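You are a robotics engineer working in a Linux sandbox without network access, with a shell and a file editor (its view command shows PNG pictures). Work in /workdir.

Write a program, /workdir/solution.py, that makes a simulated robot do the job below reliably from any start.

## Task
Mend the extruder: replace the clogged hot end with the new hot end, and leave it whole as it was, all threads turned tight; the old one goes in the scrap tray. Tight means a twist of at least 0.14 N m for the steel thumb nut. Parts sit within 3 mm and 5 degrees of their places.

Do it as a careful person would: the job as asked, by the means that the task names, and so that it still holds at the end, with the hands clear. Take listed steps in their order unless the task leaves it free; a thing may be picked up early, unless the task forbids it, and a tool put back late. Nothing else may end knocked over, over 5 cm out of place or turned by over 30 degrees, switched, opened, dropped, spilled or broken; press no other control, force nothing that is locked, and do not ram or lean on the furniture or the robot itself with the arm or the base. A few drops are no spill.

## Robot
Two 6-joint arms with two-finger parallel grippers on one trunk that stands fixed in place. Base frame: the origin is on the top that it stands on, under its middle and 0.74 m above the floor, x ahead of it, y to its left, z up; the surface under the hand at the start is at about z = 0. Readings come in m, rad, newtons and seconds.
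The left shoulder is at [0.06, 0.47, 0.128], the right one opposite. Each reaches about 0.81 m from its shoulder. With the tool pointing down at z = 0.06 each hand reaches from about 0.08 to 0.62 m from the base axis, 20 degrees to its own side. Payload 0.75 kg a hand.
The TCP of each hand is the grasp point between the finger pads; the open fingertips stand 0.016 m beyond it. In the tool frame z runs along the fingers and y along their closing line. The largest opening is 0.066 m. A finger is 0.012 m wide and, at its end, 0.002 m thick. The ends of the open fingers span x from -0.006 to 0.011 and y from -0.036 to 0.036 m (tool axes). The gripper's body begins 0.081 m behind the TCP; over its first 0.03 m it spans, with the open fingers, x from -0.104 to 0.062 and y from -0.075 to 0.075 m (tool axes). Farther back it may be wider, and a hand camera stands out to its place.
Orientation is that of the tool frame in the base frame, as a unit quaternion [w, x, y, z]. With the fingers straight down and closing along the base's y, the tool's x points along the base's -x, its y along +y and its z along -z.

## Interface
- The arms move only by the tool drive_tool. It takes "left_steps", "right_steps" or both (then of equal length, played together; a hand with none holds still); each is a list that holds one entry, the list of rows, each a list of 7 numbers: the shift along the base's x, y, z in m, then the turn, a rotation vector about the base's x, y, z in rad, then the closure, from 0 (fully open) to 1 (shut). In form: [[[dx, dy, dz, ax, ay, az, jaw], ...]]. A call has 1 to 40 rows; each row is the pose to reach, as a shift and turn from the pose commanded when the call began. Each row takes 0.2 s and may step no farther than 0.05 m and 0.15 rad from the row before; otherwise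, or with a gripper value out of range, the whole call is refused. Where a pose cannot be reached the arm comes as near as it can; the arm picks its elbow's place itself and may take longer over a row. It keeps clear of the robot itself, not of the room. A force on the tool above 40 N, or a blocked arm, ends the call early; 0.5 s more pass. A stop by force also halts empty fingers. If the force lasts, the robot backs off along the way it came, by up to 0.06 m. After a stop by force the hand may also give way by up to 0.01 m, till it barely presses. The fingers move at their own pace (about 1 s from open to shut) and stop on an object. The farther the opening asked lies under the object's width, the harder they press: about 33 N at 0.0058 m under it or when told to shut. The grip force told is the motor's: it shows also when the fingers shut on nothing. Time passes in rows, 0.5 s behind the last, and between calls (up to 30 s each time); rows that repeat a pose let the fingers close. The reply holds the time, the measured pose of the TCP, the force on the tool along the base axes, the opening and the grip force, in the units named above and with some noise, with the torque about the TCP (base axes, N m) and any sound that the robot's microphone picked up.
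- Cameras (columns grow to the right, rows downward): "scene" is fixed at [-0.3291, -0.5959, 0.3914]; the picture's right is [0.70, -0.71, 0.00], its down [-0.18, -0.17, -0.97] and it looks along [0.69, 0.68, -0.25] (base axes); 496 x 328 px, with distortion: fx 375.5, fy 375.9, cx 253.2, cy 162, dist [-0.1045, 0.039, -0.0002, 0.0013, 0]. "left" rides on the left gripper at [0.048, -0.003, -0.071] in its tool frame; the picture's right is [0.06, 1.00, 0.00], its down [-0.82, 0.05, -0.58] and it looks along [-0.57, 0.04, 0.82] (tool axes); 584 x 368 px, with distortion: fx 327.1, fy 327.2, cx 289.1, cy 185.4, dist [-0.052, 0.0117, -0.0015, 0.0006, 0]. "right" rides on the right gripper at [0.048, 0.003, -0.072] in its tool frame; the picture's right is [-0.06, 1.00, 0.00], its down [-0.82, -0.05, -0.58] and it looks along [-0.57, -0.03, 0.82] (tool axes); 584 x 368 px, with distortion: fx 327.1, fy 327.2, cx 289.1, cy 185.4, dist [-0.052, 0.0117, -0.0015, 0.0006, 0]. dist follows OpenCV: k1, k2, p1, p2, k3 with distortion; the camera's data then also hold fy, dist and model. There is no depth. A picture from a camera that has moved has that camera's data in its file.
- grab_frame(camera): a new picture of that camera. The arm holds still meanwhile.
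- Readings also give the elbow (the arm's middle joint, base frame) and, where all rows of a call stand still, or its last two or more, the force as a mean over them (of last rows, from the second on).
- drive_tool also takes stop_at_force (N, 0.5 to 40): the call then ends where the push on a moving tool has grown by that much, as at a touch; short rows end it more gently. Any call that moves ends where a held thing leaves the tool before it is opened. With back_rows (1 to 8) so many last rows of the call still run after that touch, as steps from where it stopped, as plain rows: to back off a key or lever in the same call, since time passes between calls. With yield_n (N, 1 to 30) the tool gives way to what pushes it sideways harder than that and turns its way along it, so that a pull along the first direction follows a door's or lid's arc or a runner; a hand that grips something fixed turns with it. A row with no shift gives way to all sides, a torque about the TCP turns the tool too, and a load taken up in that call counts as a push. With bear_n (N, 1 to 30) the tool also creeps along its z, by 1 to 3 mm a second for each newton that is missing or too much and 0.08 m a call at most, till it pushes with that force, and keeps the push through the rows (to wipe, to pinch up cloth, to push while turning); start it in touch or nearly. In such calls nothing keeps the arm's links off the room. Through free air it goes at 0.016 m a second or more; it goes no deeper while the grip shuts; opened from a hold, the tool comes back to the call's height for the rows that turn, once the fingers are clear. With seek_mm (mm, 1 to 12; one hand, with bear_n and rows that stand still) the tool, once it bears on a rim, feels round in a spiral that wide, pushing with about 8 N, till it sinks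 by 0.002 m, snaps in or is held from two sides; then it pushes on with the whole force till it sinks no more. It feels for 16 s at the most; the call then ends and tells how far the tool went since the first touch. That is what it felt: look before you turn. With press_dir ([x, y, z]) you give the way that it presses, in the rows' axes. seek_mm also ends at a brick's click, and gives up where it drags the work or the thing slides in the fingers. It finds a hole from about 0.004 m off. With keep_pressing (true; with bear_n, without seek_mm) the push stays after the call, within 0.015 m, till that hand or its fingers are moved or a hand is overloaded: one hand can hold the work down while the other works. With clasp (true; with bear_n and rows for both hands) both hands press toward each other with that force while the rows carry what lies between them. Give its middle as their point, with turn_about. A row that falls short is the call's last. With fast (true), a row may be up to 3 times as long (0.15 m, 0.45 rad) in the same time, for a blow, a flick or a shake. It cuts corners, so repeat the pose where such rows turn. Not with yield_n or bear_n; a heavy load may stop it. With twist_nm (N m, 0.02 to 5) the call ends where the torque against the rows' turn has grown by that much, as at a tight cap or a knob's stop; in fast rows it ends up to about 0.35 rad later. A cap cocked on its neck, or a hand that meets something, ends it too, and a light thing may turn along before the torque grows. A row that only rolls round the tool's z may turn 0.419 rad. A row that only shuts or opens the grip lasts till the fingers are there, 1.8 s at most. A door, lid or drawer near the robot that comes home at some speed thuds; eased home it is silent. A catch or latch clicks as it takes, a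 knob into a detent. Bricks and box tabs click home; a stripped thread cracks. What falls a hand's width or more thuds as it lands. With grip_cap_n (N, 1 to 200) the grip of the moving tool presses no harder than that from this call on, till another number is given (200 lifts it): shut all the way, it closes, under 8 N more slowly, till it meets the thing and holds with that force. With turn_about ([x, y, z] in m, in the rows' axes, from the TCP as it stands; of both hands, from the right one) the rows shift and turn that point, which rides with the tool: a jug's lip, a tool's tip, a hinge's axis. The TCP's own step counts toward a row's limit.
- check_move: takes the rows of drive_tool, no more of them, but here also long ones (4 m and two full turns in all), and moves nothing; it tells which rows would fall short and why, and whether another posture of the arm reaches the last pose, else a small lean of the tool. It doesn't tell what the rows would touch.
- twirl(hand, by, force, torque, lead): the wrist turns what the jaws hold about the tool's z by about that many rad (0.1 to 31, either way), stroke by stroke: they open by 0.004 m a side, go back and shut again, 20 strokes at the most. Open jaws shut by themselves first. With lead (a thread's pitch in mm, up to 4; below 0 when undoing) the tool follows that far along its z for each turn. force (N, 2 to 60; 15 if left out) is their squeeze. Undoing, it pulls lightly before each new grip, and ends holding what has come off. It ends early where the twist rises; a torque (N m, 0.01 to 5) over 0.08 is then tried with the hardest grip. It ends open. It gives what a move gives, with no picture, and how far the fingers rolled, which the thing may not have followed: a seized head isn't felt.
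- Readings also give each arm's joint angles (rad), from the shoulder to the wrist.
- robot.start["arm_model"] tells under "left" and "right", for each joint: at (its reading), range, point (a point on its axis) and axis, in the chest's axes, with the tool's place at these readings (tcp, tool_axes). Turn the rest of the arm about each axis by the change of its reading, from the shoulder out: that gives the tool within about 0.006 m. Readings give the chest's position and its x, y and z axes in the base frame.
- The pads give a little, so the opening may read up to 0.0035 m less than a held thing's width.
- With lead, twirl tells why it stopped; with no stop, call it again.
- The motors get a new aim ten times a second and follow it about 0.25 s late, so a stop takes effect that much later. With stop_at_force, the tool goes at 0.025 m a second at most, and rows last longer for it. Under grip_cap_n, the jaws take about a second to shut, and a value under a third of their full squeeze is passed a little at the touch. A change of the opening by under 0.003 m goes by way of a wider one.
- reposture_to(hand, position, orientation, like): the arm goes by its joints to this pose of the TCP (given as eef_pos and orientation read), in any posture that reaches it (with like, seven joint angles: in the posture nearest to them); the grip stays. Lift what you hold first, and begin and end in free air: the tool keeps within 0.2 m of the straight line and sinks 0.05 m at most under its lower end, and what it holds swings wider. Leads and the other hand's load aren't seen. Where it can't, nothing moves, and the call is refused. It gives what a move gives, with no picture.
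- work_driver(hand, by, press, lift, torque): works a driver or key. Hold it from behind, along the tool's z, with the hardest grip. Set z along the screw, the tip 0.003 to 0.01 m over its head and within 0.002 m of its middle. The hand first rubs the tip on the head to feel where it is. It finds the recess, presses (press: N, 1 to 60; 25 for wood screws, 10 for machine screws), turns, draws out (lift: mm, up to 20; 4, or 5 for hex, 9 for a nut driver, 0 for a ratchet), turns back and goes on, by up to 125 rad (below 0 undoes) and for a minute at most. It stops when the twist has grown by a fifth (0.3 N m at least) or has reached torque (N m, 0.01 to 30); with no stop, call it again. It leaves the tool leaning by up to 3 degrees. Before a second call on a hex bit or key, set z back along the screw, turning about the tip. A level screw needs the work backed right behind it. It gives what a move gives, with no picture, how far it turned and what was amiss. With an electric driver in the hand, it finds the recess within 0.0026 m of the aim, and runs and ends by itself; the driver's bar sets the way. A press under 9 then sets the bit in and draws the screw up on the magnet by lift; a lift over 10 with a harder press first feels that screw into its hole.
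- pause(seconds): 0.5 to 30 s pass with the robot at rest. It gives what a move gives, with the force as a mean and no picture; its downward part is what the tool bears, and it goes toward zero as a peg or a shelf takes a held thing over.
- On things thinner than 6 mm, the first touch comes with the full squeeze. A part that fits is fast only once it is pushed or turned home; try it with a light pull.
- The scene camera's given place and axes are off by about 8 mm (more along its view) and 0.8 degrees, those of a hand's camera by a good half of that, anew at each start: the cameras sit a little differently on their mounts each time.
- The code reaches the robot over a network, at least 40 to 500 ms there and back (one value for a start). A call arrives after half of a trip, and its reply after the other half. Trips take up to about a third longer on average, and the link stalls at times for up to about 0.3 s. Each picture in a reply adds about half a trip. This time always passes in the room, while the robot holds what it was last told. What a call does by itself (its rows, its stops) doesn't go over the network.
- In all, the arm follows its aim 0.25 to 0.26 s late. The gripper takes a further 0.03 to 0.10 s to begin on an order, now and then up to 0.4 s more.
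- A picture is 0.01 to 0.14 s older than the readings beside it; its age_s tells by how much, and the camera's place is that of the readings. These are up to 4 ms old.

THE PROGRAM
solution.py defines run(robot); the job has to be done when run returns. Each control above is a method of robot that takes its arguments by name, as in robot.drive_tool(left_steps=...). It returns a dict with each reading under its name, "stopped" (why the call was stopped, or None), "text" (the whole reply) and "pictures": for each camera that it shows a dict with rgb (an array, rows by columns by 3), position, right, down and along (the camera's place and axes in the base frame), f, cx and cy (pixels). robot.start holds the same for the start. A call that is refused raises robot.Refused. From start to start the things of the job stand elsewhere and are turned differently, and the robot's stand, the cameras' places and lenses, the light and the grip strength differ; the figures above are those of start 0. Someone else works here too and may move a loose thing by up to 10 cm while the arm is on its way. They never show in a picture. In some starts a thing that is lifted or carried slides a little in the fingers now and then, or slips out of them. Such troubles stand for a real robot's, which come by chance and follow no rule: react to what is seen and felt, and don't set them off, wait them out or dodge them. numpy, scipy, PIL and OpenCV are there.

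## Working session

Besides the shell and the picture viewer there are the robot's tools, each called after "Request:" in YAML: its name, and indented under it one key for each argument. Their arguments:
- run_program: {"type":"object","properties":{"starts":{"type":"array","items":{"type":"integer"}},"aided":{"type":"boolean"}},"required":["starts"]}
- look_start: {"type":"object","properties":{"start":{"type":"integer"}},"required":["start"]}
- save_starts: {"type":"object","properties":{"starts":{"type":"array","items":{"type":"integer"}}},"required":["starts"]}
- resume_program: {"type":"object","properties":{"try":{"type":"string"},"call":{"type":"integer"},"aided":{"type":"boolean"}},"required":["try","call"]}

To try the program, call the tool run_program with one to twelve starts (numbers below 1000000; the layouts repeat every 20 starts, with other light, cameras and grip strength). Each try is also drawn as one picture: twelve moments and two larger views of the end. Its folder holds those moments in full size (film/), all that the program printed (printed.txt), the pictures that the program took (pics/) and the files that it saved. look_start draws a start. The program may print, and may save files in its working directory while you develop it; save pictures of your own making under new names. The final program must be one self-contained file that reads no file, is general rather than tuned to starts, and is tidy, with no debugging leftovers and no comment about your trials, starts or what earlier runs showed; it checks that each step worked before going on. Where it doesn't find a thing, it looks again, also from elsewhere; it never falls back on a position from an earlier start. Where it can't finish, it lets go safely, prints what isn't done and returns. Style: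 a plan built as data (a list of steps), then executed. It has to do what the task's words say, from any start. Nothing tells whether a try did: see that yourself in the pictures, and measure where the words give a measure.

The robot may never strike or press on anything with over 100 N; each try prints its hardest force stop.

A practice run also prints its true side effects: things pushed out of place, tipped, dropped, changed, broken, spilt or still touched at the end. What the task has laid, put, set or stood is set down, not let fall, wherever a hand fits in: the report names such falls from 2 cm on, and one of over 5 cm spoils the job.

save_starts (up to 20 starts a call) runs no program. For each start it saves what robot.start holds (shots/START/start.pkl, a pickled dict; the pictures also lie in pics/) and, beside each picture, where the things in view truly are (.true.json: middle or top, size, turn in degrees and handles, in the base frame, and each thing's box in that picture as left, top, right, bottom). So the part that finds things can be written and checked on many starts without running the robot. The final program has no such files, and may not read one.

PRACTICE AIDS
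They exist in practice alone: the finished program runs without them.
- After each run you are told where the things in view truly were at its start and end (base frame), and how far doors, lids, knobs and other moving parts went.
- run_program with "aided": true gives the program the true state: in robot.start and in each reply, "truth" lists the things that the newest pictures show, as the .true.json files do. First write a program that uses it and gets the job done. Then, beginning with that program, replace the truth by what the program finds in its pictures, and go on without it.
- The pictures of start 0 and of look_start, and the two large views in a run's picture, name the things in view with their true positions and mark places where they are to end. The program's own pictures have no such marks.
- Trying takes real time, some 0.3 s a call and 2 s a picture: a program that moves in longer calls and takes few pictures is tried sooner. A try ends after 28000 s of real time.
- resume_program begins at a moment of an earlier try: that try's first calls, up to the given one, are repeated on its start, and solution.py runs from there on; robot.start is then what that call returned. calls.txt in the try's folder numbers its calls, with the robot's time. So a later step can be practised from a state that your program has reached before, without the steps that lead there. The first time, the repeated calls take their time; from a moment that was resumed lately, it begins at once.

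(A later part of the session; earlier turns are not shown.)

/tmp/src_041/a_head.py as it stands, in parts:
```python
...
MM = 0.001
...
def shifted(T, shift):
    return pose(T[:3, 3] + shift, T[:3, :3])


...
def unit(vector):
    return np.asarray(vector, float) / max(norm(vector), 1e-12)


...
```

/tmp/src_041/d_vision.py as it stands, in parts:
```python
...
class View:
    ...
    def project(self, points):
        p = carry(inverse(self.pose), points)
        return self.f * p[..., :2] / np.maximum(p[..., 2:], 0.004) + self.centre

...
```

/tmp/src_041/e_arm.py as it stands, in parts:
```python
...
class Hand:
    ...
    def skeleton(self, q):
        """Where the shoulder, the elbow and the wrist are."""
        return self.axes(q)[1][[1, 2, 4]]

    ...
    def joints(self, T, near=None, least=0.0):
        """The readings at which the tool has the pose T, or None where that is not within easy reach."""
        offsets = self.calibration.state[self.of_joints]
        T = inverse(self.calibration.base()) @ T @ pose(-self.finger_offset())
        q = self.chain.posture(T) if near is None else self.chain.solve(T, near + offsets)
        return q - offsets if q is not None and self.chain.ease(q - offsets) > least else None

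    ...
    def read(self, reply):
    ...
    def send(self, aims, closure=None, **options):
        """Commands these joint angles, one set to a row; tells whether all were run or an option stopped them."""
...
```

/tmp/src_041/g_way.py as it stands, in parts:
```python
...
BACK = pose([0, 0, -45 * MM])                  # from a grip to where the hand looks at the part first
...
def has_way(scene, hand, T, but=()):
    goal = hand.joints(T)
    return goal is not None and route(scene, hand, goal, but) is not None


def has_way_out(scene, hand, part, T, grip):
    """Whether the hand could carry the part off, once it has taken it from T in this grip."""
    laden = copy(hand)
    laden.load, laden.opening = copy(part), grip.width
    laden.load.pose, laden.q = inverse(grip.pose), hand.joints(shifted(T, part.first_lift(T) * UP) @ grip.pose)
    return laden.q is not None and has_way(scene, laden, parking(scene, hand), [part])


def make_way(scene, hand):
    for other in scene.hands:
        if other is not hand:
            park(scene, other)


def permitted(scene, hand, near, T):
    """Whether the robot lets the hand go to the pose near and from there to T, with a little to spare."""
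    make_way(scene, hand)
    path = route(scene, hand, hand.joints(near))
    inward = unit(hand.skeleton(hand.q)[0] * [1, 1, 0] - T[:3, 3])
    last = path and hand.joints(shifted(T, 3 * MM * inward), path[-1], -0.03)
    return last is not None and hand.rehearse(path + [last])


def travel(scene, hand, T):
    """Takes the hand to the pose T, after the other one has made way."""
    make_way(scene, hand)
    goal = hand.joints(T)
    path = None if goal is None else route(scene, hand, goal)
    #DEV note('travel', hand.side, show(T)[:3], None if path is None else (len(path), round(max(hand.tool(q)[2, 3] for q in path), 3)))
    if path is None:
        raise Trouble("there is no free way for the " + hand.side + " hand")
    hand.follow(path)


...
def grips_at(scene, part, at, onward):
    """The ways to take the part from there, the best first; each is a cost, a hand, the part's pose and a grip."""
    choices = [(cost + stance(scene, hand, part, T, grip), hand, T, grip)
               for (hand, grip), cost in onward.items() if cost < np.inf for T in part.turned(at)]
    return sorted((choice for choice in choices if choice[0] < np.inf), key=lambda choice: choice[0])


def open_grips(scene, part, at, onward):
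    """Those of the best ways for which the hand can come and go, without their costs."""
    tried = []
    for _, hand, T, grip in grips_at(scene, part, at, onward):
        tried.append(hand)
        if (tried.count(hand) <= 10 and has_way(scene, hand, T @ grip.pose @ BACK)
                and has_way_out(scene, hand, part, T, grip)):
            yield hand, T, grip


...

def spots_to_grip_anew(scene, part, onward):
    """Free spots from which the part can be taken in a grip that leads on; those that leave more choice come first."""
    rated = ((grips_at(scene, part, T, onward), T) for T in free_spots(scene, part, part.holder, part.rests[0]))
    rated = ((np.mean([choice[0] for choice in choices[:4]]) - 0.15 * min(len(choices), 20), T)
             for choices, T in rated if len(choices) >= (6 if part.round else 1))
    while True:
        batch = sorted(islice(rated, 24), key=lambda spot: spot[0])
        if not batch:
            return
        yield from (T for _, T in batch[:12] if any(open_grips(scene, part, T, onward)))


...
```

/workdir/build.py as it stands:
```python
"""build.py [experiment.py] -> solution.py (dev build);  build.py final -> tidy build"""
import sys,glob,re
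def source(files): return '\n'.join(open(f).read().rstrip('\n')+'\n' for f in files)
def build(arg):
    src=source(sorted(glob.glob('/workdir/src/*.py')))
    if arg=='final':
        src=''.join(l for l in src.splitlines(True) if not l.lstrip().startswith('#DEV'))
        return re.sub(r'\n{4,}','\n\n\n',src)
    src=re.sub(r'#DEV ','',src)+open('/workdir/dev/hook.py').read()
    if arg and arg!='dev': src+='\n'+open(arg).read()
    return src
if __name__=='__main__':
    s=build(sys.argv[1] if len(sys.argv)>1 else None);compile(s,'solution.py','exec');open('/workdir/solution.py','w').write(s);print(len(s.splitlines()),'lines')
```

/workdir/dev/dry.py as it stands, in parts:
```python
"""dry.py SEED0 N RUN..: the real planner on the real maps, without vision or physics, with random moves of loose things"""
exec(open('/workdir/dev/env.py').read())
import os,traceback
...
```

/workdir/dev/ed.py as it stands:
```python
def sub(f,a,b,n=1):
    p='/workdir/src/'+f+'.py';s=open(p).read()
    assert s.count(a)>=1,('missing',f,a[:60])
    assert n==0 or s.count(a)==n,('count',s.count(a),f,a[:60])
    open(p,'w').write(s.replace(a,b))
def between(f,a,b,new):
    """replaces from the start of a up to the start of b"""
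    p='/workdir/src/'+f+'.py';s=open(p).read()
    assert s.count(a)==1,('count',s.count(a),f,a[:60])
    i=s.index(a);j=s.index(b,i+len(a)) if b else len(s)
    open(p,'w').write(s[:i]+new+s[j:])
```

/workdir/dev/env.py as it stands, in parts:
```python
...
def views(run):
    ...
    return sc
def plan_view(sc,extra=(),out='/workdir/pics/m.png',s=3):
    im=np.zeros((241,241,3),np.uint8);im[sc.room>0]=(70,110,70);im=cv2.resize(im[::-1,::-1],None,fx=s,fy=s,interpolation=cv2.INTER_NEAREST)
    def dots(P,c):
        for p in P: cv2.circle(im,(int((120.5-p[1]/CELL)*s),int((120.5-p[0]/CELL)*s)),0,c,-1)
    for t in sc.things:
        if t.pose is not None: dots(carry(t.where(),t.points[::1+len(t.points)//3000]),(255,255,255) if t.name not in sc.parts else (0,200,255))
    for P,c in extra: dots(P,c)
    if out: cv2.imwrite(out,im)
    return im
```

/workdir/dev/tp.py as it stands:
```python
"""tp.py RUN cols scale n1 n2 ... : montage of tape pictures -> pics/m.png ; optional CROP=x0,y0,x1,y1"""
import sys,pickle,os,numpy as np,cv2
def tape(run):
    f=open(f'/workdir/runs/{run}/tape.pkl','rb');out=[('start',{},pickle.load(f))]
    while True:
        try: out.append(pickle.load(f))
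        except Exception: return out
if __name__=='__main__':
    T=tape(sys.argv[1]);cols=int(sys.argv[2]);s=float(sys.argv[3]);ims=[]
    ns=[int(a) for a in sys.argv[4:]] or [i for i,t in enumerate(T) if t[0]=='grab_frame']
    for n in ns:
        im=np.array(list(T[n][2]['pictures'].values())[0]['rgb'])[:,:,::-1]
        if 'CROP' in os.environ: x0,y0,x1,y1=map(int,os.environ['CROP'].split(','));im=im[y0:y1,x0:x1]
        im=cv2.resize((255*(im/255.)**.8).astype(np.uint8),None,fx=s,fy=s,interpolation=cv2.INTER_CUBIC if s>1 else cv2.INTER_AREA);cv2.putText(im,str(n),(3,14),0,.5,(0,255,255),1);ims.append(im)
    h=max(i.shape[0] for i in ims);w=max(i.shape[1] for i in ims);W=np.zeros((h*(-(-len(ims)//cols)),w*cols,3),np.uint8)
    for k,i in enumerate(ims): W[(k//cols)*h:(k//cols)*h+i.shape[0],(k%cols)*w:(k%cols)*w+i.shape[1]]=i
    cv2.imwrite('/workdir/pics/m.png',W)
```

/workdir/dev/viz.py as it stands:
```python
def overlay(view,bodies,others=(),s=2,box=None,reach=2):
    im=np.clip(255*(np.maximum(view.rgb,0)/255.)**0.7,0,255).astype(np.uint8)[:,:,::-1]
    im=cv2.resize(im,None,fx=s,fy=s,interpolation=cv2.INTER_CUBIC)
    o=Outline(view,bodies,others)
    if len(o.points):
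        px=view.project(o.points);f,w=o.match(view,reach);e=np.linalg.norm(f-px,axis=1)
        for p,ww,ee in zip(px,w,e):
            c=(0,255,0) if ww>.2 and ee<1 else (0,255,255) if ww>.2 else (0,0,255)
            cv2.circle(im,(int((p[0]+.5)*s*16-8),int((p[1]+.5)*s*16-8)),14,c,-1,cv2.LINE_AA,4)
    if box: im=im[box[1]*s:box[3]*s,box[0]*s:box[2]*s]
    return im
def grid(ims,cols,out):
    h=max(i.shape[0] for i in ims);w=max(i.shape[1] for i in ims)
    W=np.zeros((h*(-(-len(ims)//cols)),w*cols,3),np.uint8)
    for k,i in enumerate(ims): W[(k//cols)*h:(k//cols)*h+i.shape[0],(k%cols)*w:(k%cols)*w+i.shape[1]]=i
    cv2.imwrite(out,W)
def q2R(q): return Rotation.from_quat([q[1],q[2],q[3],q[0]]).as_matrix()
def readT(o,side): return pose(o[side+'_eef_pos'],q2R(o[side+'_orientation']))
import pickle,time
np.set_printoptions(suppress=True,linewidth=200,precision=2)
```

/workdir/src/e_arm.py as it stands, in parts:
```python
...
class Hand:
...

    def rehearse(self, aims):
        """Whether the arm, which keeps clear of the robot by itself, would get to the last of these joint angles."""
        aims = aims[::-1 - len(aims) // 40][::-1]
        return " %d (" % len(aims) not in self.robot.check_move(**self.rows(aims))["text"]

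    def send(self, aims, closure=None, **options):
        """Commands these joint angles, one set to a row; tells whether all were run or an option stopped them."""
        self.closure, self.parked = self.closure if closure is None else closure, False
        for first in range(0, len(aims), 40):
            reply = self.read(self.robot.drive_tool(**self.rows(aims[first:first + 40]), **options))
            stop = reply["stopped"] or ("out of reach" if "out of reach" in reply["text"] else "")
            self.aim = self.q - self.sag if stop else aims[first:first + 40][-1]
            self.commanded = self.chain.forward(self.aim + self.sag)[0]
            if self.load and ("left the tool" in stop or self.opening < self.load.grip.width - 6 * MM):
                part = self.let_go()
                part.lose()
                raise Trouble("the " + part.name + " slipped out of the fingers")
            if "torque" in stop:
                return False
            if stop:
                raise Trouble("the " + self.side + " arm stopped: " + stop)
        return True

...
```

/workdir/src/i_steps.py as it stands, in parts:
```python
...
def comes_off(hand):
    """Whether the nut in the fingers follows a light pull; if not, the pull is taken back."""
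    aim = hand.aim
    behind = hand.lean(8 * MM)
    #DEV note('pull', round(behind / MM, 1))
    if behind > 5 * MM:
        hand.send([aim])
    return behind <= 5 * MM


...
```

```bash
cd /workdir; echo "== 81"; awk '/take off the right nut/{f=1} f' runs/042_start81/log.txt | grep -v -E "settle|creep" | cut -c1-150 | sed -n '1,200p' | awk '/#12[6-9] |#13[0-9] /{g=1} g' | head -40
```

```text
== 81
 #126 326s drive r 2  F [0.8, 1.5, 1.2] Tz -0.01 w 0.0187 32.3  
 #127 330s drive r 15  F [2.7, 6.1, 1.5] Tz 0.0 w 0.0187 33.3  
 #128 332s drive r 3  F [4.4, 11.2, 0.4] Tz -0.03 w 0.0187 32.9  
pull 7.9
 #129 333s drive r 1  F [-0.3, -0.3, -0.3] Tz -0.01 w 0.0187 33.0  
 #130 335s drive r 2  F [-0.9, -4.1, -2.4] Tz -0.01 w 0.0257 0.1  
 #131 339s drive r 15  F [3.7, 7.0, -0.5] Tz -0.02 w 0.0257 0.1  
 #132 340s drive r 4  F [1.3, 2.8, -0.3] Tz 0.0 w 0.0257 0.1  
 #133 342s drive r 4  F [1.4, 2.3, 0.3] Tz 0.03 w 0.0257 0.1  
 #134 344s drive r 2  F [1.7, 1.7, 0.5] Tz 0.01 w 0.0185 33.3  
 #135 348s drive r 15  F [3.0, 7.0, 4.4] Tz 0.01 w 0.0185 32.8  
 #136 349s drive r 3  F [3.1, 6.8, -1.2] Tz 0.01 w 0.0185 33.7  
pull 5.3
 #137 350s drive r 1  F [1.3, 5.0, 1.6] Tz 0.01 w 0.0185 33.0  
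 #138 352s drive r 2  F [-0.6, -0.6, -0.4] Tz -0.01 w 0.0255 0.0  
 #139 356s drive r 15  F [1.6, 6.6, 0.5] Tz 0.04 w 0.0255 0.1  
 #140 358s drive r 4  F [-1.4, -4.5, -2.9] Tz -0.03 w 0.0255 0.1  
 #141 359s drive r 2  F [0.5, 0.7, -0.1] Tz 0.01 w 0.0042 32.8  
TROUBLE take_off_nut the fingers haven't got the right nut
 #142 360s drive r 1  F [-0.7, -2.2, -0.4] Tz -0.05 w 0.0042 32.7  
 #143 362s drive r 2  F [-0.1, -0.5, -1.0] Tz 0.0 w 0.0252 0.1  
 #144 365s drive r 9  F [-0.6, -0.8, -1.5] Tz -0.01 w 0.0252 0.1  
travel right [  2.36 -54.47 154.  ] (1, np.float64(0.154))
 #145 366s drive r 4  F [-0.9, -2.4, -1.7] Tz -0.03 w 0.0252 0.1  
 #146 368s drive r 2  F [-0.8, -2.8, -1.4] Tz -0.02 w 0.066 0.1  
 #147 pic right
stand right [ 0.21 -0.26 -0.11 -0.07  0.04  0.02] sd [0.32 0.37 0.57 0.64 0.67 0.24] 1.0 129
match right nut 147 [-0.01  0.02 -0.19 -0.   -0.   -0.  ] sd [0.52 0.55 1.74 1.   1.   1.  ] share 0.04 3 alike 0.84
match right nut 147 [-0.48  1.26 -0.07 -0.03 -0.02 -0.01] sd [1.27 0.85 1.49 2.   2.   4.  ] share 0.04 3 alike 0.85
guess right nut 147 0.51 [ 70.74 -75.89  -0.     0.     0.    15.  ]
match right nut 147 [ 1.1  -2.1   0.46  0.13  0.01  0.02] sd [1.15 1.2  2.81 2.97 2.95 8.71] share 0.29 10 alike 0.59
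guess right nut 147 0.51 [ 70.74 -75.89  -0.     0.     0.   150.  ]
match right nut 147 [ 0.06 -2.13  0.24  0.18  0.02 -0.16] sd [1.31 1.11 2.85 2.95 2.97 8.75] share 0.23 8 alike 0.64
TROUBLE take_off_nut the right nut is not seen on its stud
 #148 372s drive r 1  F [0.0, -1.2, -0.2] Tz 0.02 w 0.066 0.0  
travel right [ -60.18 -115.3   220.86] (17, np.float64(0.221))
 #149 382s drive r 37  F [-0.3, -3.8, -2.4] Tz 0.01 w 0.066 0.0  
 #150 pic right
stand right [-0.09  0.33  0.38  0.21 -0.14  0.11] sd [0.38 0.45 0.99 0.33 0.28 0.16] 0.92 177
match right nut 150 [ 0.    0.01  0.13 -0.    0.   -0.  ] sd [0.59 0.59 1.35 1.   1.   1.  ] share 0.05 2 alike 0.59
```

```bash
cd /workdir && echo "== 86"; grep -v -E "settle|creep" runs/042_start86/log.txt | awk '/ #196 /{g=1} g' | cut -c1-150 | head -22; echo "== 83"; grep -v -E "settle|creep" runs/042_start83/log.txt | awk '/ #446 /{g=1} g' | cut -c1-170 | head -12;  echo "== 87"; grep -v -E "settle|creep" runs/042_start87/log.txt | awk '/ #439 /{g=1} g' | cut -c1-170 | head -9; echo "== 80"; grep -E "TROUBLE|=====|attitude|set down|off seat|best grip" runs/042_start80/log.txt | cut -c1-130 | awk '/take off the motor/{g=1} g' | grep -v attitude | head -24
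```

```text
== 86
 #196 470s drive r 4  F [1.3, 4.5, -1.3] Tz -0.03 w 0.0259 0.5  
 #197 472s drive r 4  F [0.7, 3.1, -0.1] Tz -0.01 w 0.0259 0.5  
 #198 473s drive r 4  F [-2.3, -1.5, -1.6] Tz 0.04 w 0.0259 0.6  
 #199 479s drive r 2  F [-3.4, 0.0, -2.0] Tz 0.03 w 0.0157 33.3  
 #200 484s drive r 15  F [-6.6, -7.4, 5.7] Tz -0.08 w 0.0143 32.8  
 #201 485s drive r 3  F [2.0, 3.3, -1.4] Tz -0.02 w 0.0115 32.8  
pull 0.0
 #202 487s drive r 6  F [0.0, 0.4, -1.8] Tz -0.01 w 0.0115 32.4  
TROUBLE take_off_nut the left nut slipped out of the fingers
 #203 488s drive r 1  F [1.2, 0.7, 0.2] Tz -0.02 w 0.0115 32.5  
 #204 490s drive r 2  F [0.8, 3.1, 0.3] Tz 0.0 w 0.0255 0.1  
 #205 493s drive r 9  F [1.3, 3.8, 1.6] Tz 0.0 w 0.0255 0.1  
travel right [  7.97 -47.62 252.35] (17, np.float64(0.252))
 #206 504s drive r 37  F [1.0, 1.4, 1.6] Tz 0.0 w 0.0255 0.1  
 #207 506s drive r 2  F [1.6, 1.7, 1.4] Tz 0.01 w 0.0655 0.0  
 #208 pic right
stand right [-0.23 -0.04  0.27  0.04  0.05 -0.04] sd [0.27 1.01 0.91 0.69 0.62 0.3 ] 0.98 49
match left nut 208 [ 0.53  0.44  0.05 -0.   -0.01  0.01] sd [1.86 1.97 1.43 1.99 2.   4.  ] share 0.05 2 alike 0.33
guess left nut 208 0.49 [  19.33  143.91    0.     -0.     -0.   -120.  ]
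match left nut 208 [ 1.06  0.11  0.55 -0.02 -0.53 -0.02] sd [1.37 3.92 4.45 8.8  8.61 8.97] share 0.50 7 alike 0.99
guess left nut 208 0.49 [ 19.33 143.91   0.     0.     0.    90.  ]
match left nut 208 [0.73 0.39 1.1  0.15 0.03 0.02] sd [1.32 3.9  4.45 8.63 8.62 8.92] share 0.57 8 alike 0.97
== 83
 #446 pic right
stand right [0. 0. 0. 0. 0. 0.] sd [1.65 1.64 1.65 0.8  0.79 0.76] 0.0 0
match clamp plate 446 [ 0.28 -0.01  6.88 -0.03  3.41  0.08] sd [0.13 0.04 0.1  0.38 0.1  0.06] share 0.88 262 alike 0.93
match clamp plate 446 [ 0.29 -0.01  6.88 -0.03 10.4   0.08] sd [0.13 0.04 0.1  0.38 0.1  0.06] share 0.89 263 alike 0.93
match clamp plate 446 [ 0.28 -0.01  6.88 -0.03 -3.58  0.09] sd [0.13 0.04 0.1  0.37 0.1  0.06] share 0.88 261 alike 0.93
in hand clamp plate [-0.18 -0.03  7.55  0.19  2.9   0.17]
 #447 1670s drive r 8  F [1.0, 0.6, -2.4] Tz -0.02 w 0.0534 32.1  
 #448 pic right
stand right [0. 0. 0. 0. 0. 0.] sd [1.67 1.66 1.65 0.8  0.79 0.76] 0.0 0
match clamp plate 448 [-0.14 -0.01  0.13  0.03  0.05  0.05] sd [0.14 0.07 0.11 0.38 0.1  0.07] share 0.78 233 alike 0.89
match clamp plate 448 [-0.14 -0.01  0.13  0.04  7.04  0.05] sd [0.14 0.07 0.11 0.39 0.1  0.07] share 0.78 232 alike 0.89
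match clamp plate 448 [-0.15 -0.01  0.13  0.01 -6.94  0.05] sd [0.14 0.07 0.11 0.38 0.1  0.07] share 0.78 233 alike 0.89
== 87
 #439 1971s drive r 4  F [-0.1, 0.1, -4.2] Tz 0.08 w 0.0217 0.1  
 #440 1973s drive r 4  F [0.7, 1.6, -3.5] Tz 0.04 w 0.0217 0.1  
 #441 1975s drive r 4  F [0.9, 0.0, -1.5] Tz 0.03 w 0.0217 0.1  
 #442 1978s drive r 4  F [-1.0, -1.2, 0.6] Tz 0.05 w 0.022 1.7  
 #443 1980s drive r 2  F [-2.3, -0.6, 15.8] Tz 0.02 w 0.0099 32.8  
 #444 1982s drive r 4  F [-0.5, 2.1, -1.4] Tz -0.04 w 0.0 26.3 stopped in row 4 (right hand): the held thing left the tool; the commanded pose is now the measured one ['s
TROUBLE put_on the new hot end slipped out of the fingers
 #445 1983s drive r 1  F [-0.1, 0.2, 1.0] Tz -0.07 w 0.0 25.9  
 #446 1985s drive r 2  F [-0.7, -1.2, 1.7] Tz 0.0 w 0.0251 0.0  
== 80
===== take off the motor unit 201
best grip motor unit right [  7.5   0.  133.  180.   -0.    0. ]
TROUBLE take_off the motor unit slipped out of the fingers
===== take off the clamp plate 235
best grip clamp plate right [ -2.    -2.5   99.   127.28 127.28   0.  ]
TROUBLE take_off the clamp plate slipped out of the fingers
best grip clamp plate left [-119.22   49.64   18.44  111.63 -120.1    19.46]
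set down clamp plate height 0.6
best grip clamp plate right [-209.08  233.03   73.06 -139.63   37.42   80.33]
set down clamp plate height -0.1
===== lay the clogged hot end in the scrap tray 359
best grip clogged hot end left [-20.7    2.87  97.64 150.9  -19.87  81.93]
set down clogged hot end height -2.1
===== practice: turn parts over 422
===== put in the new hot end 422
off seat new hot end [-101.78 -111.51  -65.85  -56.53    5.07    0.  ]
best grip new hot end right [-110.48  -97.21   27.65  123.57  113.02  -18.68]
TROUBLE put_on there is no room to put the new hot end
off seat new hot end [-100.37 -110.64  -29.21  -56.64    5.77    0.  ]
TROUBLE put_on there is no room to put the new hot end
off seat new hot end [ -99.3  -109.01  -13.31  -56.59    6.01    0.  ]
TROUBLE put_on there is no room to put the new hot end
set down new hot end height -3.3
off seat new hot end [-159.94 -121.28  -65.72  -48.77  -29.      0.  ]
```

```bash
cd /workdir && grep -v -E "settle|creep" runs/042_start80/log.txt | awk '/ #440 /{g=1} g' | grep -E "check|TROUBLE" | cut -c1-250 | head -5; echo; grep -h -E "check" runs/042_*/log.txt | grep -v "every row is in reach" | grep -v "meet the robot's body" | cut -c40-230 | sed 's/[0-9]\+/N/g' | sort | uniq -c | sort -rn | head -8
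echo "== 86"; grep -v -E "settle|creep" runs/042_start86/log.txt | awk '/ #184 /{g=1} g' | cut -c1-110 | head -16
python - <<'E'
import glob,re,collections
rows=[]
for f in sorted(glob.glob('/workdir/runs/03[3-6]*/log.txt')+glob.glob('/workdir/runs/042*/log.txt')):
    s=open(f).read()
    for part in re.findall(r'===== take off the (?:right|left) nut.*?(?======|\Z)',s,re.S):
        rows.append((f[14:25],[float(x) for x in re.findall(r'^pull (\S+)',part,re.M)]))
print(len(rows))
print(collections.Counter(len(r[1]) for r in rows))
print('last',sorted(r[1][-1] for r in rows if r[1]))
print('before',sorted(x for r in rows for x in r[1][:-1])[:40])
print([r for r in rows if any(x<7 for x in r[1][:-1]) or len(r[1])>4])
E
```

```text
 #446 1484s check r   F None Tz 0 w None None  ['right hand would fall short: row 17, 18, 19, 20, 21, 22, 23 (row 17: joint 6 at its end (1 is at the shoulder); short by 0.004 m and 2.601 rad; another posture of the arm reaches the last pose)']
 #447 1484s check r   F None Tz 0 w None None  ['right hand would fall short: row 17, 18, 19, 20, 21, 22, 23 (row 17: joint 6 at its end (1 is at the shoulder); short by 0.004 m and 2.758 rad; another posture of the arm reaches the last pose)']
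 #448 1484s check r   F None Tz 0 w None None  ['right hand would fall short: row 18, 19, 20, 21, 22, 23 (row 18: joint 6 at its end (1 is at the shoulder); short by 0.005 m and 2.67 rad; another posture of the arm reaches the last pose)']
 #449 1484s check r   F None Tz 0 w None None  ['right hand would fall short: row 15, 16, 17, 18, 19, 20, 21 (row 15: joint 6 at its end (1 is at the shoulder); short by 0.006 m and 2.548 rad; another posture of the arm reaches the last pose)']
TROUBLE put_on there is no room to put the new hot end

     19 e None  ['right hand would fall short: row N, N, N, N, N, N, N, N, N, N, N, N, N (row N: joint N at its end (N is at the shoulder); short by N.N m and N.N rad; another postu
     14 e None  ['right hand would fall short: row N, N, N, N, N, N, N, N, N, N (row N: joint N at its end (N is at the shoulder); short by N.N m and N.N rad; another posture of the ar
     11 e None  ['right hand would fall short: row N, N, N, N, N, N, N (row N: joint N at its end (N is at the shoulder); short by N.N m and N.N rad; another posture of the arm reaches th
     11 e None  ['right hand would fall short: row N, N, N, N, N (row N: joint N at its end (N is at the shoulder); short by N.N m and N.N rad; another posture of the arm reaches the last p
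      6 e None  ['right hand would fall short: row N, N, N, N, N, N, N, N, N, N, N (row N: joint N at its end (N is at the shoulder); short by N.N m and N.N rad; another posture of th
      5 ne None  ['right hand would fall short: row N, N, N, N, N, N, N, N, N, N, N, N, N (row N: joint N at its end (N is at the shoulder); short by N.N m and N.N rad; another post
      5 e None  ['right hand would fall short: row N, N, N, N, N, N, N, N, N, N, N, N, N, N, N, N (row N: joint N at its end (N is at the shoulder); short by N.N m and N.N rad; a
      5 e None  ['right hand would fall short: row N, N, N, N, N, N, N, N, N, N, N, N, N, N, N (row N: joint N at its end (N is at the shoulder); short by N.N m and N.N rad; anoth
== 86
 #184 442s drive r 1  F [1.9, 6.1, 2.5] Tz 0.03 w 0.0185 32.8  
 #185 444s drive r 2  F [-1.4, -2.4, -1.6] Tz -0.01 w 0.0255 0.0  
 #186 449s drive r 15  F [3.1, 6.6, 1.2] Tz 0.01 w 0.0255 0.0  
 #187 450s drive r 4  F [-2.8, -4.2, -2.2] Tz 0.01 w 0.0255 0.1  
 #188 452s drive r 4  F [-0.9, -0.4, -1.8] Tz -0.03 w 0.0255 0.2  
 #189 454s drive r 2  F [0.0, -1.3, 0.1] Tz -0.01 w 0.0189 33.5  
 #190 458s drive r 15  F [5.2, 8.4, 4.9] Tz -0.02 w 0.0189 33.1  
 #191 460s drive r 3  F [2.8, 6.0, -2.0] Tz -0.04 w 0.0189 33.0  
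pull 5.5
 #192 461s drive r 1  F [0.0, 4.1, 1.9] Tz -0.01 w 0.0189 33.0  
 #193 462s drive r 2  F [-3.9, -6.5, -0.9] Tz -0.01 w 0.0259 0.4  
 #194 466s drive r 15  F [1.5, 3.9, 0.4] Tz -0.01 w 0.0259 0.8  
 #195 468s drive r 4  F [-2.0, -2.3, -2.1] Tz 0.02 w 0.0259 0.0  
 #196 470s drive r 4  F [1.3, 4.5, -1.3] Tz -0.03 w 0.0259 0.5  
 #197 472s drive r 4  F [0.7, 3.1, -0.1] Tz -0.01 w 0.0259 0.5  
 #198 473s drive r 4  F [-2.3, -1.5, -1.6] Tz 0.04 w 0.0259 0.6  
81
Counter({2: 78, 3: 2, 4: 1})
last [-4.5, -1.5, -1.5, -1.1, -1.1, -0.9, -0.8, -0.8, -0.6, -0.5, -0.4, -0.3, -0.3, -0.1, 0.0, 0.1, 0.1, 0.1, 0.2, 0.3, 0.3, 0.4, 0.4, 0.5, 0.5, 0.6, 0.6, 0.7, 0.9, 1.0, 1.0, 1.0, 1.0, 1.0, 1.1, 1.2, 1.2, 1.3, 1.3, 1.3, 1.3, 1.5, 1.5, 1.5, 1.6, 1.7, 1.7, 1.7, 1.7, 1.7, 1.9, 2.1, 2.1, 2.3, 2.3, 2.4, 2.5, 2.5, 2.7, 2.7, 2.7, 2.7, 2.8, 2.9, 2.9, 2.9, 3.3, 3.4, 3.7, 3.8, 3.8, 3.9, 3.9, 4.2, 4.3, 4.3, 4.3, 4.4, 4.5, 4.8, 5.3]
before [5.5, 5.5, 7.7, 7.7, 7.8, 7.8, 7.8, 7.8, 7.8, 7.8, 7.8, 7.8, 7.8, 7.8, 7.8, 7.9, 7.9, 7.9, 7.9, 7.9, 7.9, 7.9, 7.9, 7.9, 7.9, 7.9, 7.9, 7.9, 7.9, 7.9, 7.9, 7.9, 7.9, 7.9, 7.9, 7.9, 7.9, 7.9, 7.9, 7.9]
[('033_start55', [8.0, 5.5, 4.2]), ('042_start86', [7.9, 5.5, 0.0])]
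```

```bash
cd /workdir && export OMP_NUM_THREADS=1; python - <<'E'
import glob,re,collections
v=[]
for f in sorted(glob.glob('/workdir/runs/03[3-6]*/log.txt')+glob.glob('/workdir/runs/042*/log.txt')):
    for part in re.findall(r'===== screw on the (?:right|left) nut.*?(?======|\Z)',open(f).read(),re.S):
        v.append([float(x) for x in re.findall(r'^pull (\S+)',part,re.M)])
print(sorted(collections.Counter(x for r in v for x in r).items()));print([r for r in v if len(r)>1])
E
echo "== 88"; awk '/put on the motor unit/{g=1} g' runs/042_start88/log.txt | grep -E "match|best grip|TROUBLE|attitude|guess" | grep -n "" | awk -F: 'f||/best grip/{f=1;print}' | sed -E 's/sd \[[^]]*\]//' | cut -c1-140 | head -24
echo "== 91"; awk '/right nut slipped/{g=1} g' runs/042_start91/log.txt | grep -E "match|best grip|TROUBLE|attitude|guess" | awk 'f||/best grip/{f=1;print}' | sed -E 's/sd \[[^]]*\]//' | cut -c1-140 | head -20
```

```text
[(-1.2, 1), (-0.3, 1), (1.7, 1), (2.0, 1), (7.6, 1), (7.7, 4), (7.8, 9), (7.9, 17), (8.0, 17), (8.1, 7), (8.2, 6), (8.3, 1)]
[[-1.2, -0.3, 1.7, 2.0]]
== 88
89:best grip motor unit right [-330.59 -116.78   26.96   -2.59 -140.43    0.13]
90:match motor unit 651 [-5.02  0.25  0.53  0.05  0.84  0.32]  share 0.09 23 alike 0.49
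91:match motor unit 651 [-7.25 -0.57  0.42  0.45 -0.11  0.27]  share 0.16 49 alike 0.47
92:guess motor unit 651 0.28 [-354.11 -120.88   -0.     -0.     -0.    -90.  ]
93:match motor unit 651 [-2.67 13.61 -0.49 -0.03  0.18 -1.89]  share 0.15 34 alike 0.35
94:guess motor unit 651 0.27 [-353.89 -120.75   -0.      0.      0.    -30.  ]
95:match motor unit 651 [-2.1   5.92  0.18  0.52  0.5   2.8 ]  share 0.02 7 alike 0.30
96:match motor unit 653 [ 1.11 -0.11 -0.22  0.22  0.12  0.41]  share 0.40 96 alike 0.52
97:match motor unit 653 [ 1.4  -0.02  0.06 -0.1  -0.75  0.66]  share 0.42 113 alike 0.45
98:guess motor unit 653 0.32 [-358.81 -124.38   -0.      0.      0.     60.  ]
99:match motor unit 653 [ 8.24  1.68 -0.22  0.03 -0.68 -1.59]  share 0.09 15 alike 0.42
100:guess motor unit 653 0.32 [-359.11 -124.42   -0.      0.      0.    135.  ]
101:match motor unit 653 [-1.16  6.87  0.49  0.13 -0.28  1.98]  share 0.10 23 alike 0.41
102:match motor unit 655 [ 0.3   0.    0.31 -0.28 -0.26 -0.09]  share 0.79 73 alike 0.86
103:match motor unit 655 [ 0.   -0.2  -0.7  -0.06  0.51 -0.04]  share 0.81 94 alike 0.63
104:best grip motor unit right [-330.58 -116.78   40.19 -155.63    3.2    89.96]
105:match motor unit 659 [ 0.56 -0.05  1.12  0.34 -1.29 -0.14]  share 0.28 76 alike 0.43
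106:match motor unit 659 [ 0.5   0.13  0.48  0.29 -0.18  0.09]  share 0.21 50 alike 0.52
107:guess motor unit 659 0.29 [-360.34 -118.89    0.     -0.     -0.   -135.  ]
108:match motor unit 659 [-1.77 10.49 -0.53 -0.51 -0.54 -1.87]  share 0.05 11 alike 0.31
109:guess motor unit 659 0.27 [-360.42 -118.71    0.      0.      0.    180.  ]
110:match motor unit 659 [-4.15 -0.2   1.4  -0.56 -0.01 -0.92]  share 0.04 10 alike 0.32
111:match motor unit 661 [ 1.22  0.76  0.13 -0.03 -0.89  0.71]  share 0.40 106 alike 0.45
112:match motor unit 661 [ 1.16  0.31  0.1   0.4  -0.24  0.4 ]  share 0.42 98 alike 0.54
== 91
best grip right nut right [-75.06 -47.68  18.92 -18.62 144.01   6.32]
match right nut 578 [ 0.25  0.19  0.33  0.13 -0.19  0.09]  share 0.91 50 alike 0.47
guess right nut 578 0.61 [-54.26 -21.05  62.16   0.     0.    30.  ]
match right nut 578 [-1.02  0.26 -2.62  0.06  0.19  0.08]  share 0.43 12 alike 0.72
guess right nut 578 0.61 [-54.26 -21.05  62.16   0.     0.    75.  ]
match right nut 578 [-0.86 -0.15 -2.62  0.26  0.18 -0.12]  share 0.41 11 alike 0.74
guess right nut 578 0.56 [-62.56 -43.94   0.     0.     0.   165.  ]
match right nut 578 [-4.91 -1.46 -1.69  0.12 -0.66  0.76]  share 0.85 47 alike 0.52
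guess right nut 578 0.55 [-62.56 -43.94   0.     0.     0.    45.  ]
match right nut 578 [-4.92 -1.42 -1.69 -0.02 -0.64 -0.29]  share 0.85 47 alike 0.52
match right nut 580 [ 0.64  0.71  0.12 -0.09 -0.04  0.03]  share 1.00 34 alike 0.57
guess right nut 580 0.64 [-65.47 -42.14  -0.     0.     0.   150.  ]
match right nut 580 [-2.51 -2.71 -1.61  0.09 -0.06 -0.11]  share 1.00 33 alike 0.56
guess right nut 580 0.63 [-65.47 -42.14  -0.     0.     0.   -30.  ]
match right nut 580 [-2.61 -2.7  -1.54  0.09 -0.19  0.08]  share 0.97 33 alike 0.55
match right nut 582 [-0.38 -0.14 -0.16  0.08  0.09  0.02]  share 0.97 39 alike 0.76
best grip right nut right [-71.52 -45.8   19.96  21.47 160.92  -2.87]
match right nut 585 [ 0.92 -0.13  0.13 -0.01 -0.12 -0.02]  share 0.72 44 alike 0.55
guess right nut 585 0.65 [ -65.62  -46.98    0.     -0.     -0.   -150.  ]
match right nut 585 [-3.04  0.61 -1.08  0.17 -0.15  0.03]  share 0.76 47 alike 0.51
```

```bash
cd /workdir && export OMP_NUM_THREADS=1; python - <<'E'
import sys;sys.path.insert(0,'dev')
from tp import tape
for r,name,lo,hi in (('042_start84','nut',138,1400),('042_start88','motor',600,700),('042_start88','nut',470,640),('042_start91','nut',559,720),('042_start86','nut',202,700),('042_start81','nut',141,420)):
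    T=tape(r);last=None;out=[]
    for n in range(lo,min(hi,len(T))):
        o=T[n][2]
        if T[n][0]=='grab_frame' and 'truth' in o:
            th=o['truth']['things'] if isinstance(o['truth'],dict) else o['truth']
            for t in th:
                if name in t['name']:
                    k=(tuple(round(x,2) for x in t['centre']),round(t['tilt'],-1))
                    if k not in [x[1] for x in out]: out.append((n,k))
    print(r,name,out[:14])
E
```

```text
042_start84 nut [(144, ((0.25, 0.06, 0.1), 0)), (144, ((0.04, -0.21, 0.01), 180)), (253, ((0.25, 0.06, 0.14), 0)), (256, ((0.15, 0.15, 0.03), 0)), (266, ((0.15, 0.15, 0.01), 0)), (772, ((0.04, -0.21, 0.03), 180)), (774, ((0.26, -0.04, 0.13), 180)), (777, ((0.25, -0.04, 0.12), 180)), (820, ((0.25, -0.04, 0.1), 180))]
042_start88 motor [(601, ((-0.19, -0.21, 0.03), 90))]
042_start88 nut [(471, ((0.27, -0.05, 0.01), 0)), (471, ((0.07, 0.11, 0.01), 90))]
042_start91 nut [(565, ((0.11, 0.08, 0.01), 0)), (565, ((0.18, -0.09, 0.01), 0)), (705, ((0.18, -0.09, 0.03), 0)), (708, ((0.13, -0.1, 0.03), 10)), (719, ((0.13, -0.1, 0.01), 0))]
042_start86 nut [(208, ((0.27, -0.04, 0.11), 90)), (208, ((0.11, -0.11, 0.01), 0))]
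042_start81 nut [(147, ((0.2, 0.06, 0.1), 0)), (147, ((0.62, 0.11, 0.01), 90))]
```

```bash
cd /workdir && export OMP_NUM_THREADS=1; cat > /tmp/t5.py <<'E'
exec(open('/workdir/dev/env.py').read())
ims=[]
def crop(r,n,at,half,s):
    get,ns=views(r);v=get(n);c=v.project(np.array(at)*MM).astype(int);x,y=np.clip(c,half,v.size-half)
    im=np.clip(v.rgb[y-half:y+half,x-half:x+half,::-1],0,255).astype(np.uint8);im=cv2.resize(im,(380,380),interpolation=cv2.INTER_CUBIC);cv2.putText(im,'%s %d'%(r[-2:],n),(2,14),0,.5,(0,255,255));ims.append(im)
    return v
for n in (651,653,655,659): crop('042_start88',n,(-350,-117,15),150,1)
for n in (578,582): crop('042_start91',n,(-67,-45,8),45,1)
get,ns=views('042_start84');print([n for n in ns if 760<n<830])
crop('042_start84',[n for n in ns if 740<n<770][-1],(-212,-220,8),45,1);crop('042_start84',820,(2,-52,108),45,1)
grid(ims,4,'/workdir/pics/m.png')
E
python /tmp/t5.py
```

```text
[772, 774, 777, 820]
```

View /workdir/pics/m.png

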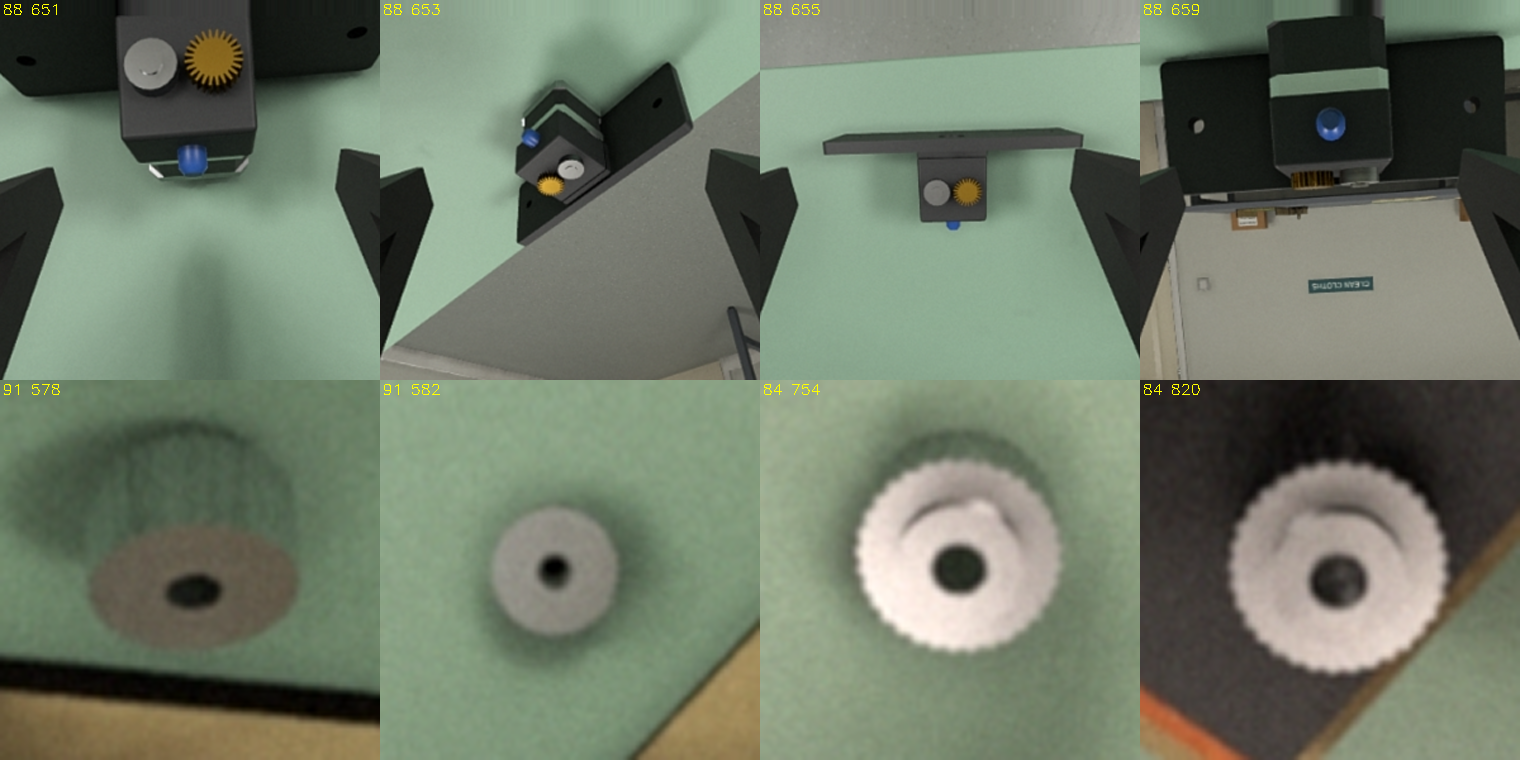

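```bash
cd /workdir && export OMP_NUM_THREADS=1; python - <<'E'
import sys;sys.path.insert(0,'dev')
from ed import *
# pull test
sub('i_steps','''    if behind > 5 * MM:
        hand.send([aim])
    return behind <= 5 * MM''','''    if behind > 6.9 * MM:
        hand.send([aim])
    return behind <= 6.9 * MM''')
# the robot's own guard
between('e_arm','    def rehearse','    def send','''    def meets_robot(self, aims):
        """Whether the arm, which keeps clear of the robot by itself, would stop short of the last of these angles."""
        text = self.robot.check_move(**self.rows(aims))["text"]
        return " %d (" % len(aims) in text and "robot's body" in text

''')
between('g_way','def permitted','def travel','''def permitted(scene, hand, near, T):
    """Whether the robot lets the hand go to the pose near and from there to T, with a little to spare."""
    make_way(scene, hand)
    inward = unit(hand.skeleton(hand.q)[0] * [1, 1, 0] - T[:3, 3])
    first = hand.joints(near)
    last = None if first is None else hand.joints(shifted(T, 3 * MM * inward), first, -0.05)
    return last is not None and not hand.meets_robot([*np.linspace(hand.q, first, 9)[1:], last])


''')
between('g_way','def open_grips','def spots_to_grip_anew','''def open_grips(scene, part, choices):
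    """Those of the first of these ways for which the hand can come and go."""
    tried = []
    for hand, T, grip in choices:
        tried.append(hand)
        if (tried.count(hand) <= 10 and has_way(scene, hand, T @ grip.pose @ BACK)
                and has_way_out(scene, hand, part, T, grip)):
            yield hand, T, grip


def best_grip(scene, part, onward):
    choices = (choice[1:] for choice in grips_at(scene, part, part.pose, onward)[:60])
    choices = ((hand, T, grip) for hand, T, grip in choices if permitted(scene, hand, T @ grip.pose @ BACK, T @ grip.pose))
    return next(open_grips(scene, part, choices), None)


''')
E
sed -n '/def spots_to_grip_anew/,/^def best_place/p' src/g_way.py | head -14
```

```text
def spots_to_grip_anew(scene, part, onward):
    """Free spots from which the part can be taken in a grip that leads on; those that leave more choice come first."""
    rated = ((grips_at(scene, part, T, onward), T) for T in free_spots(scene, part, part.holder, part.rests[0]))
    rated = ((np.mean([choice[0] for choice in choices[:4]]) - 0.15 * min(len(choices), 20), T)
             for choices, T in rated if len(choices) >= (6 if part.round else 1))
    while True:
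        batch = sorted(islice(rated, 24), key=lambda spot: spot[0])
        if not batch:
            return
        yield from (T for _, T in batch[:12] if any(open_grips(scene, part, T, onward)))


def turning_grips(scene, part, T, rest):
    """The side grips in which the part can be taken from T and set down in this rest."""
```

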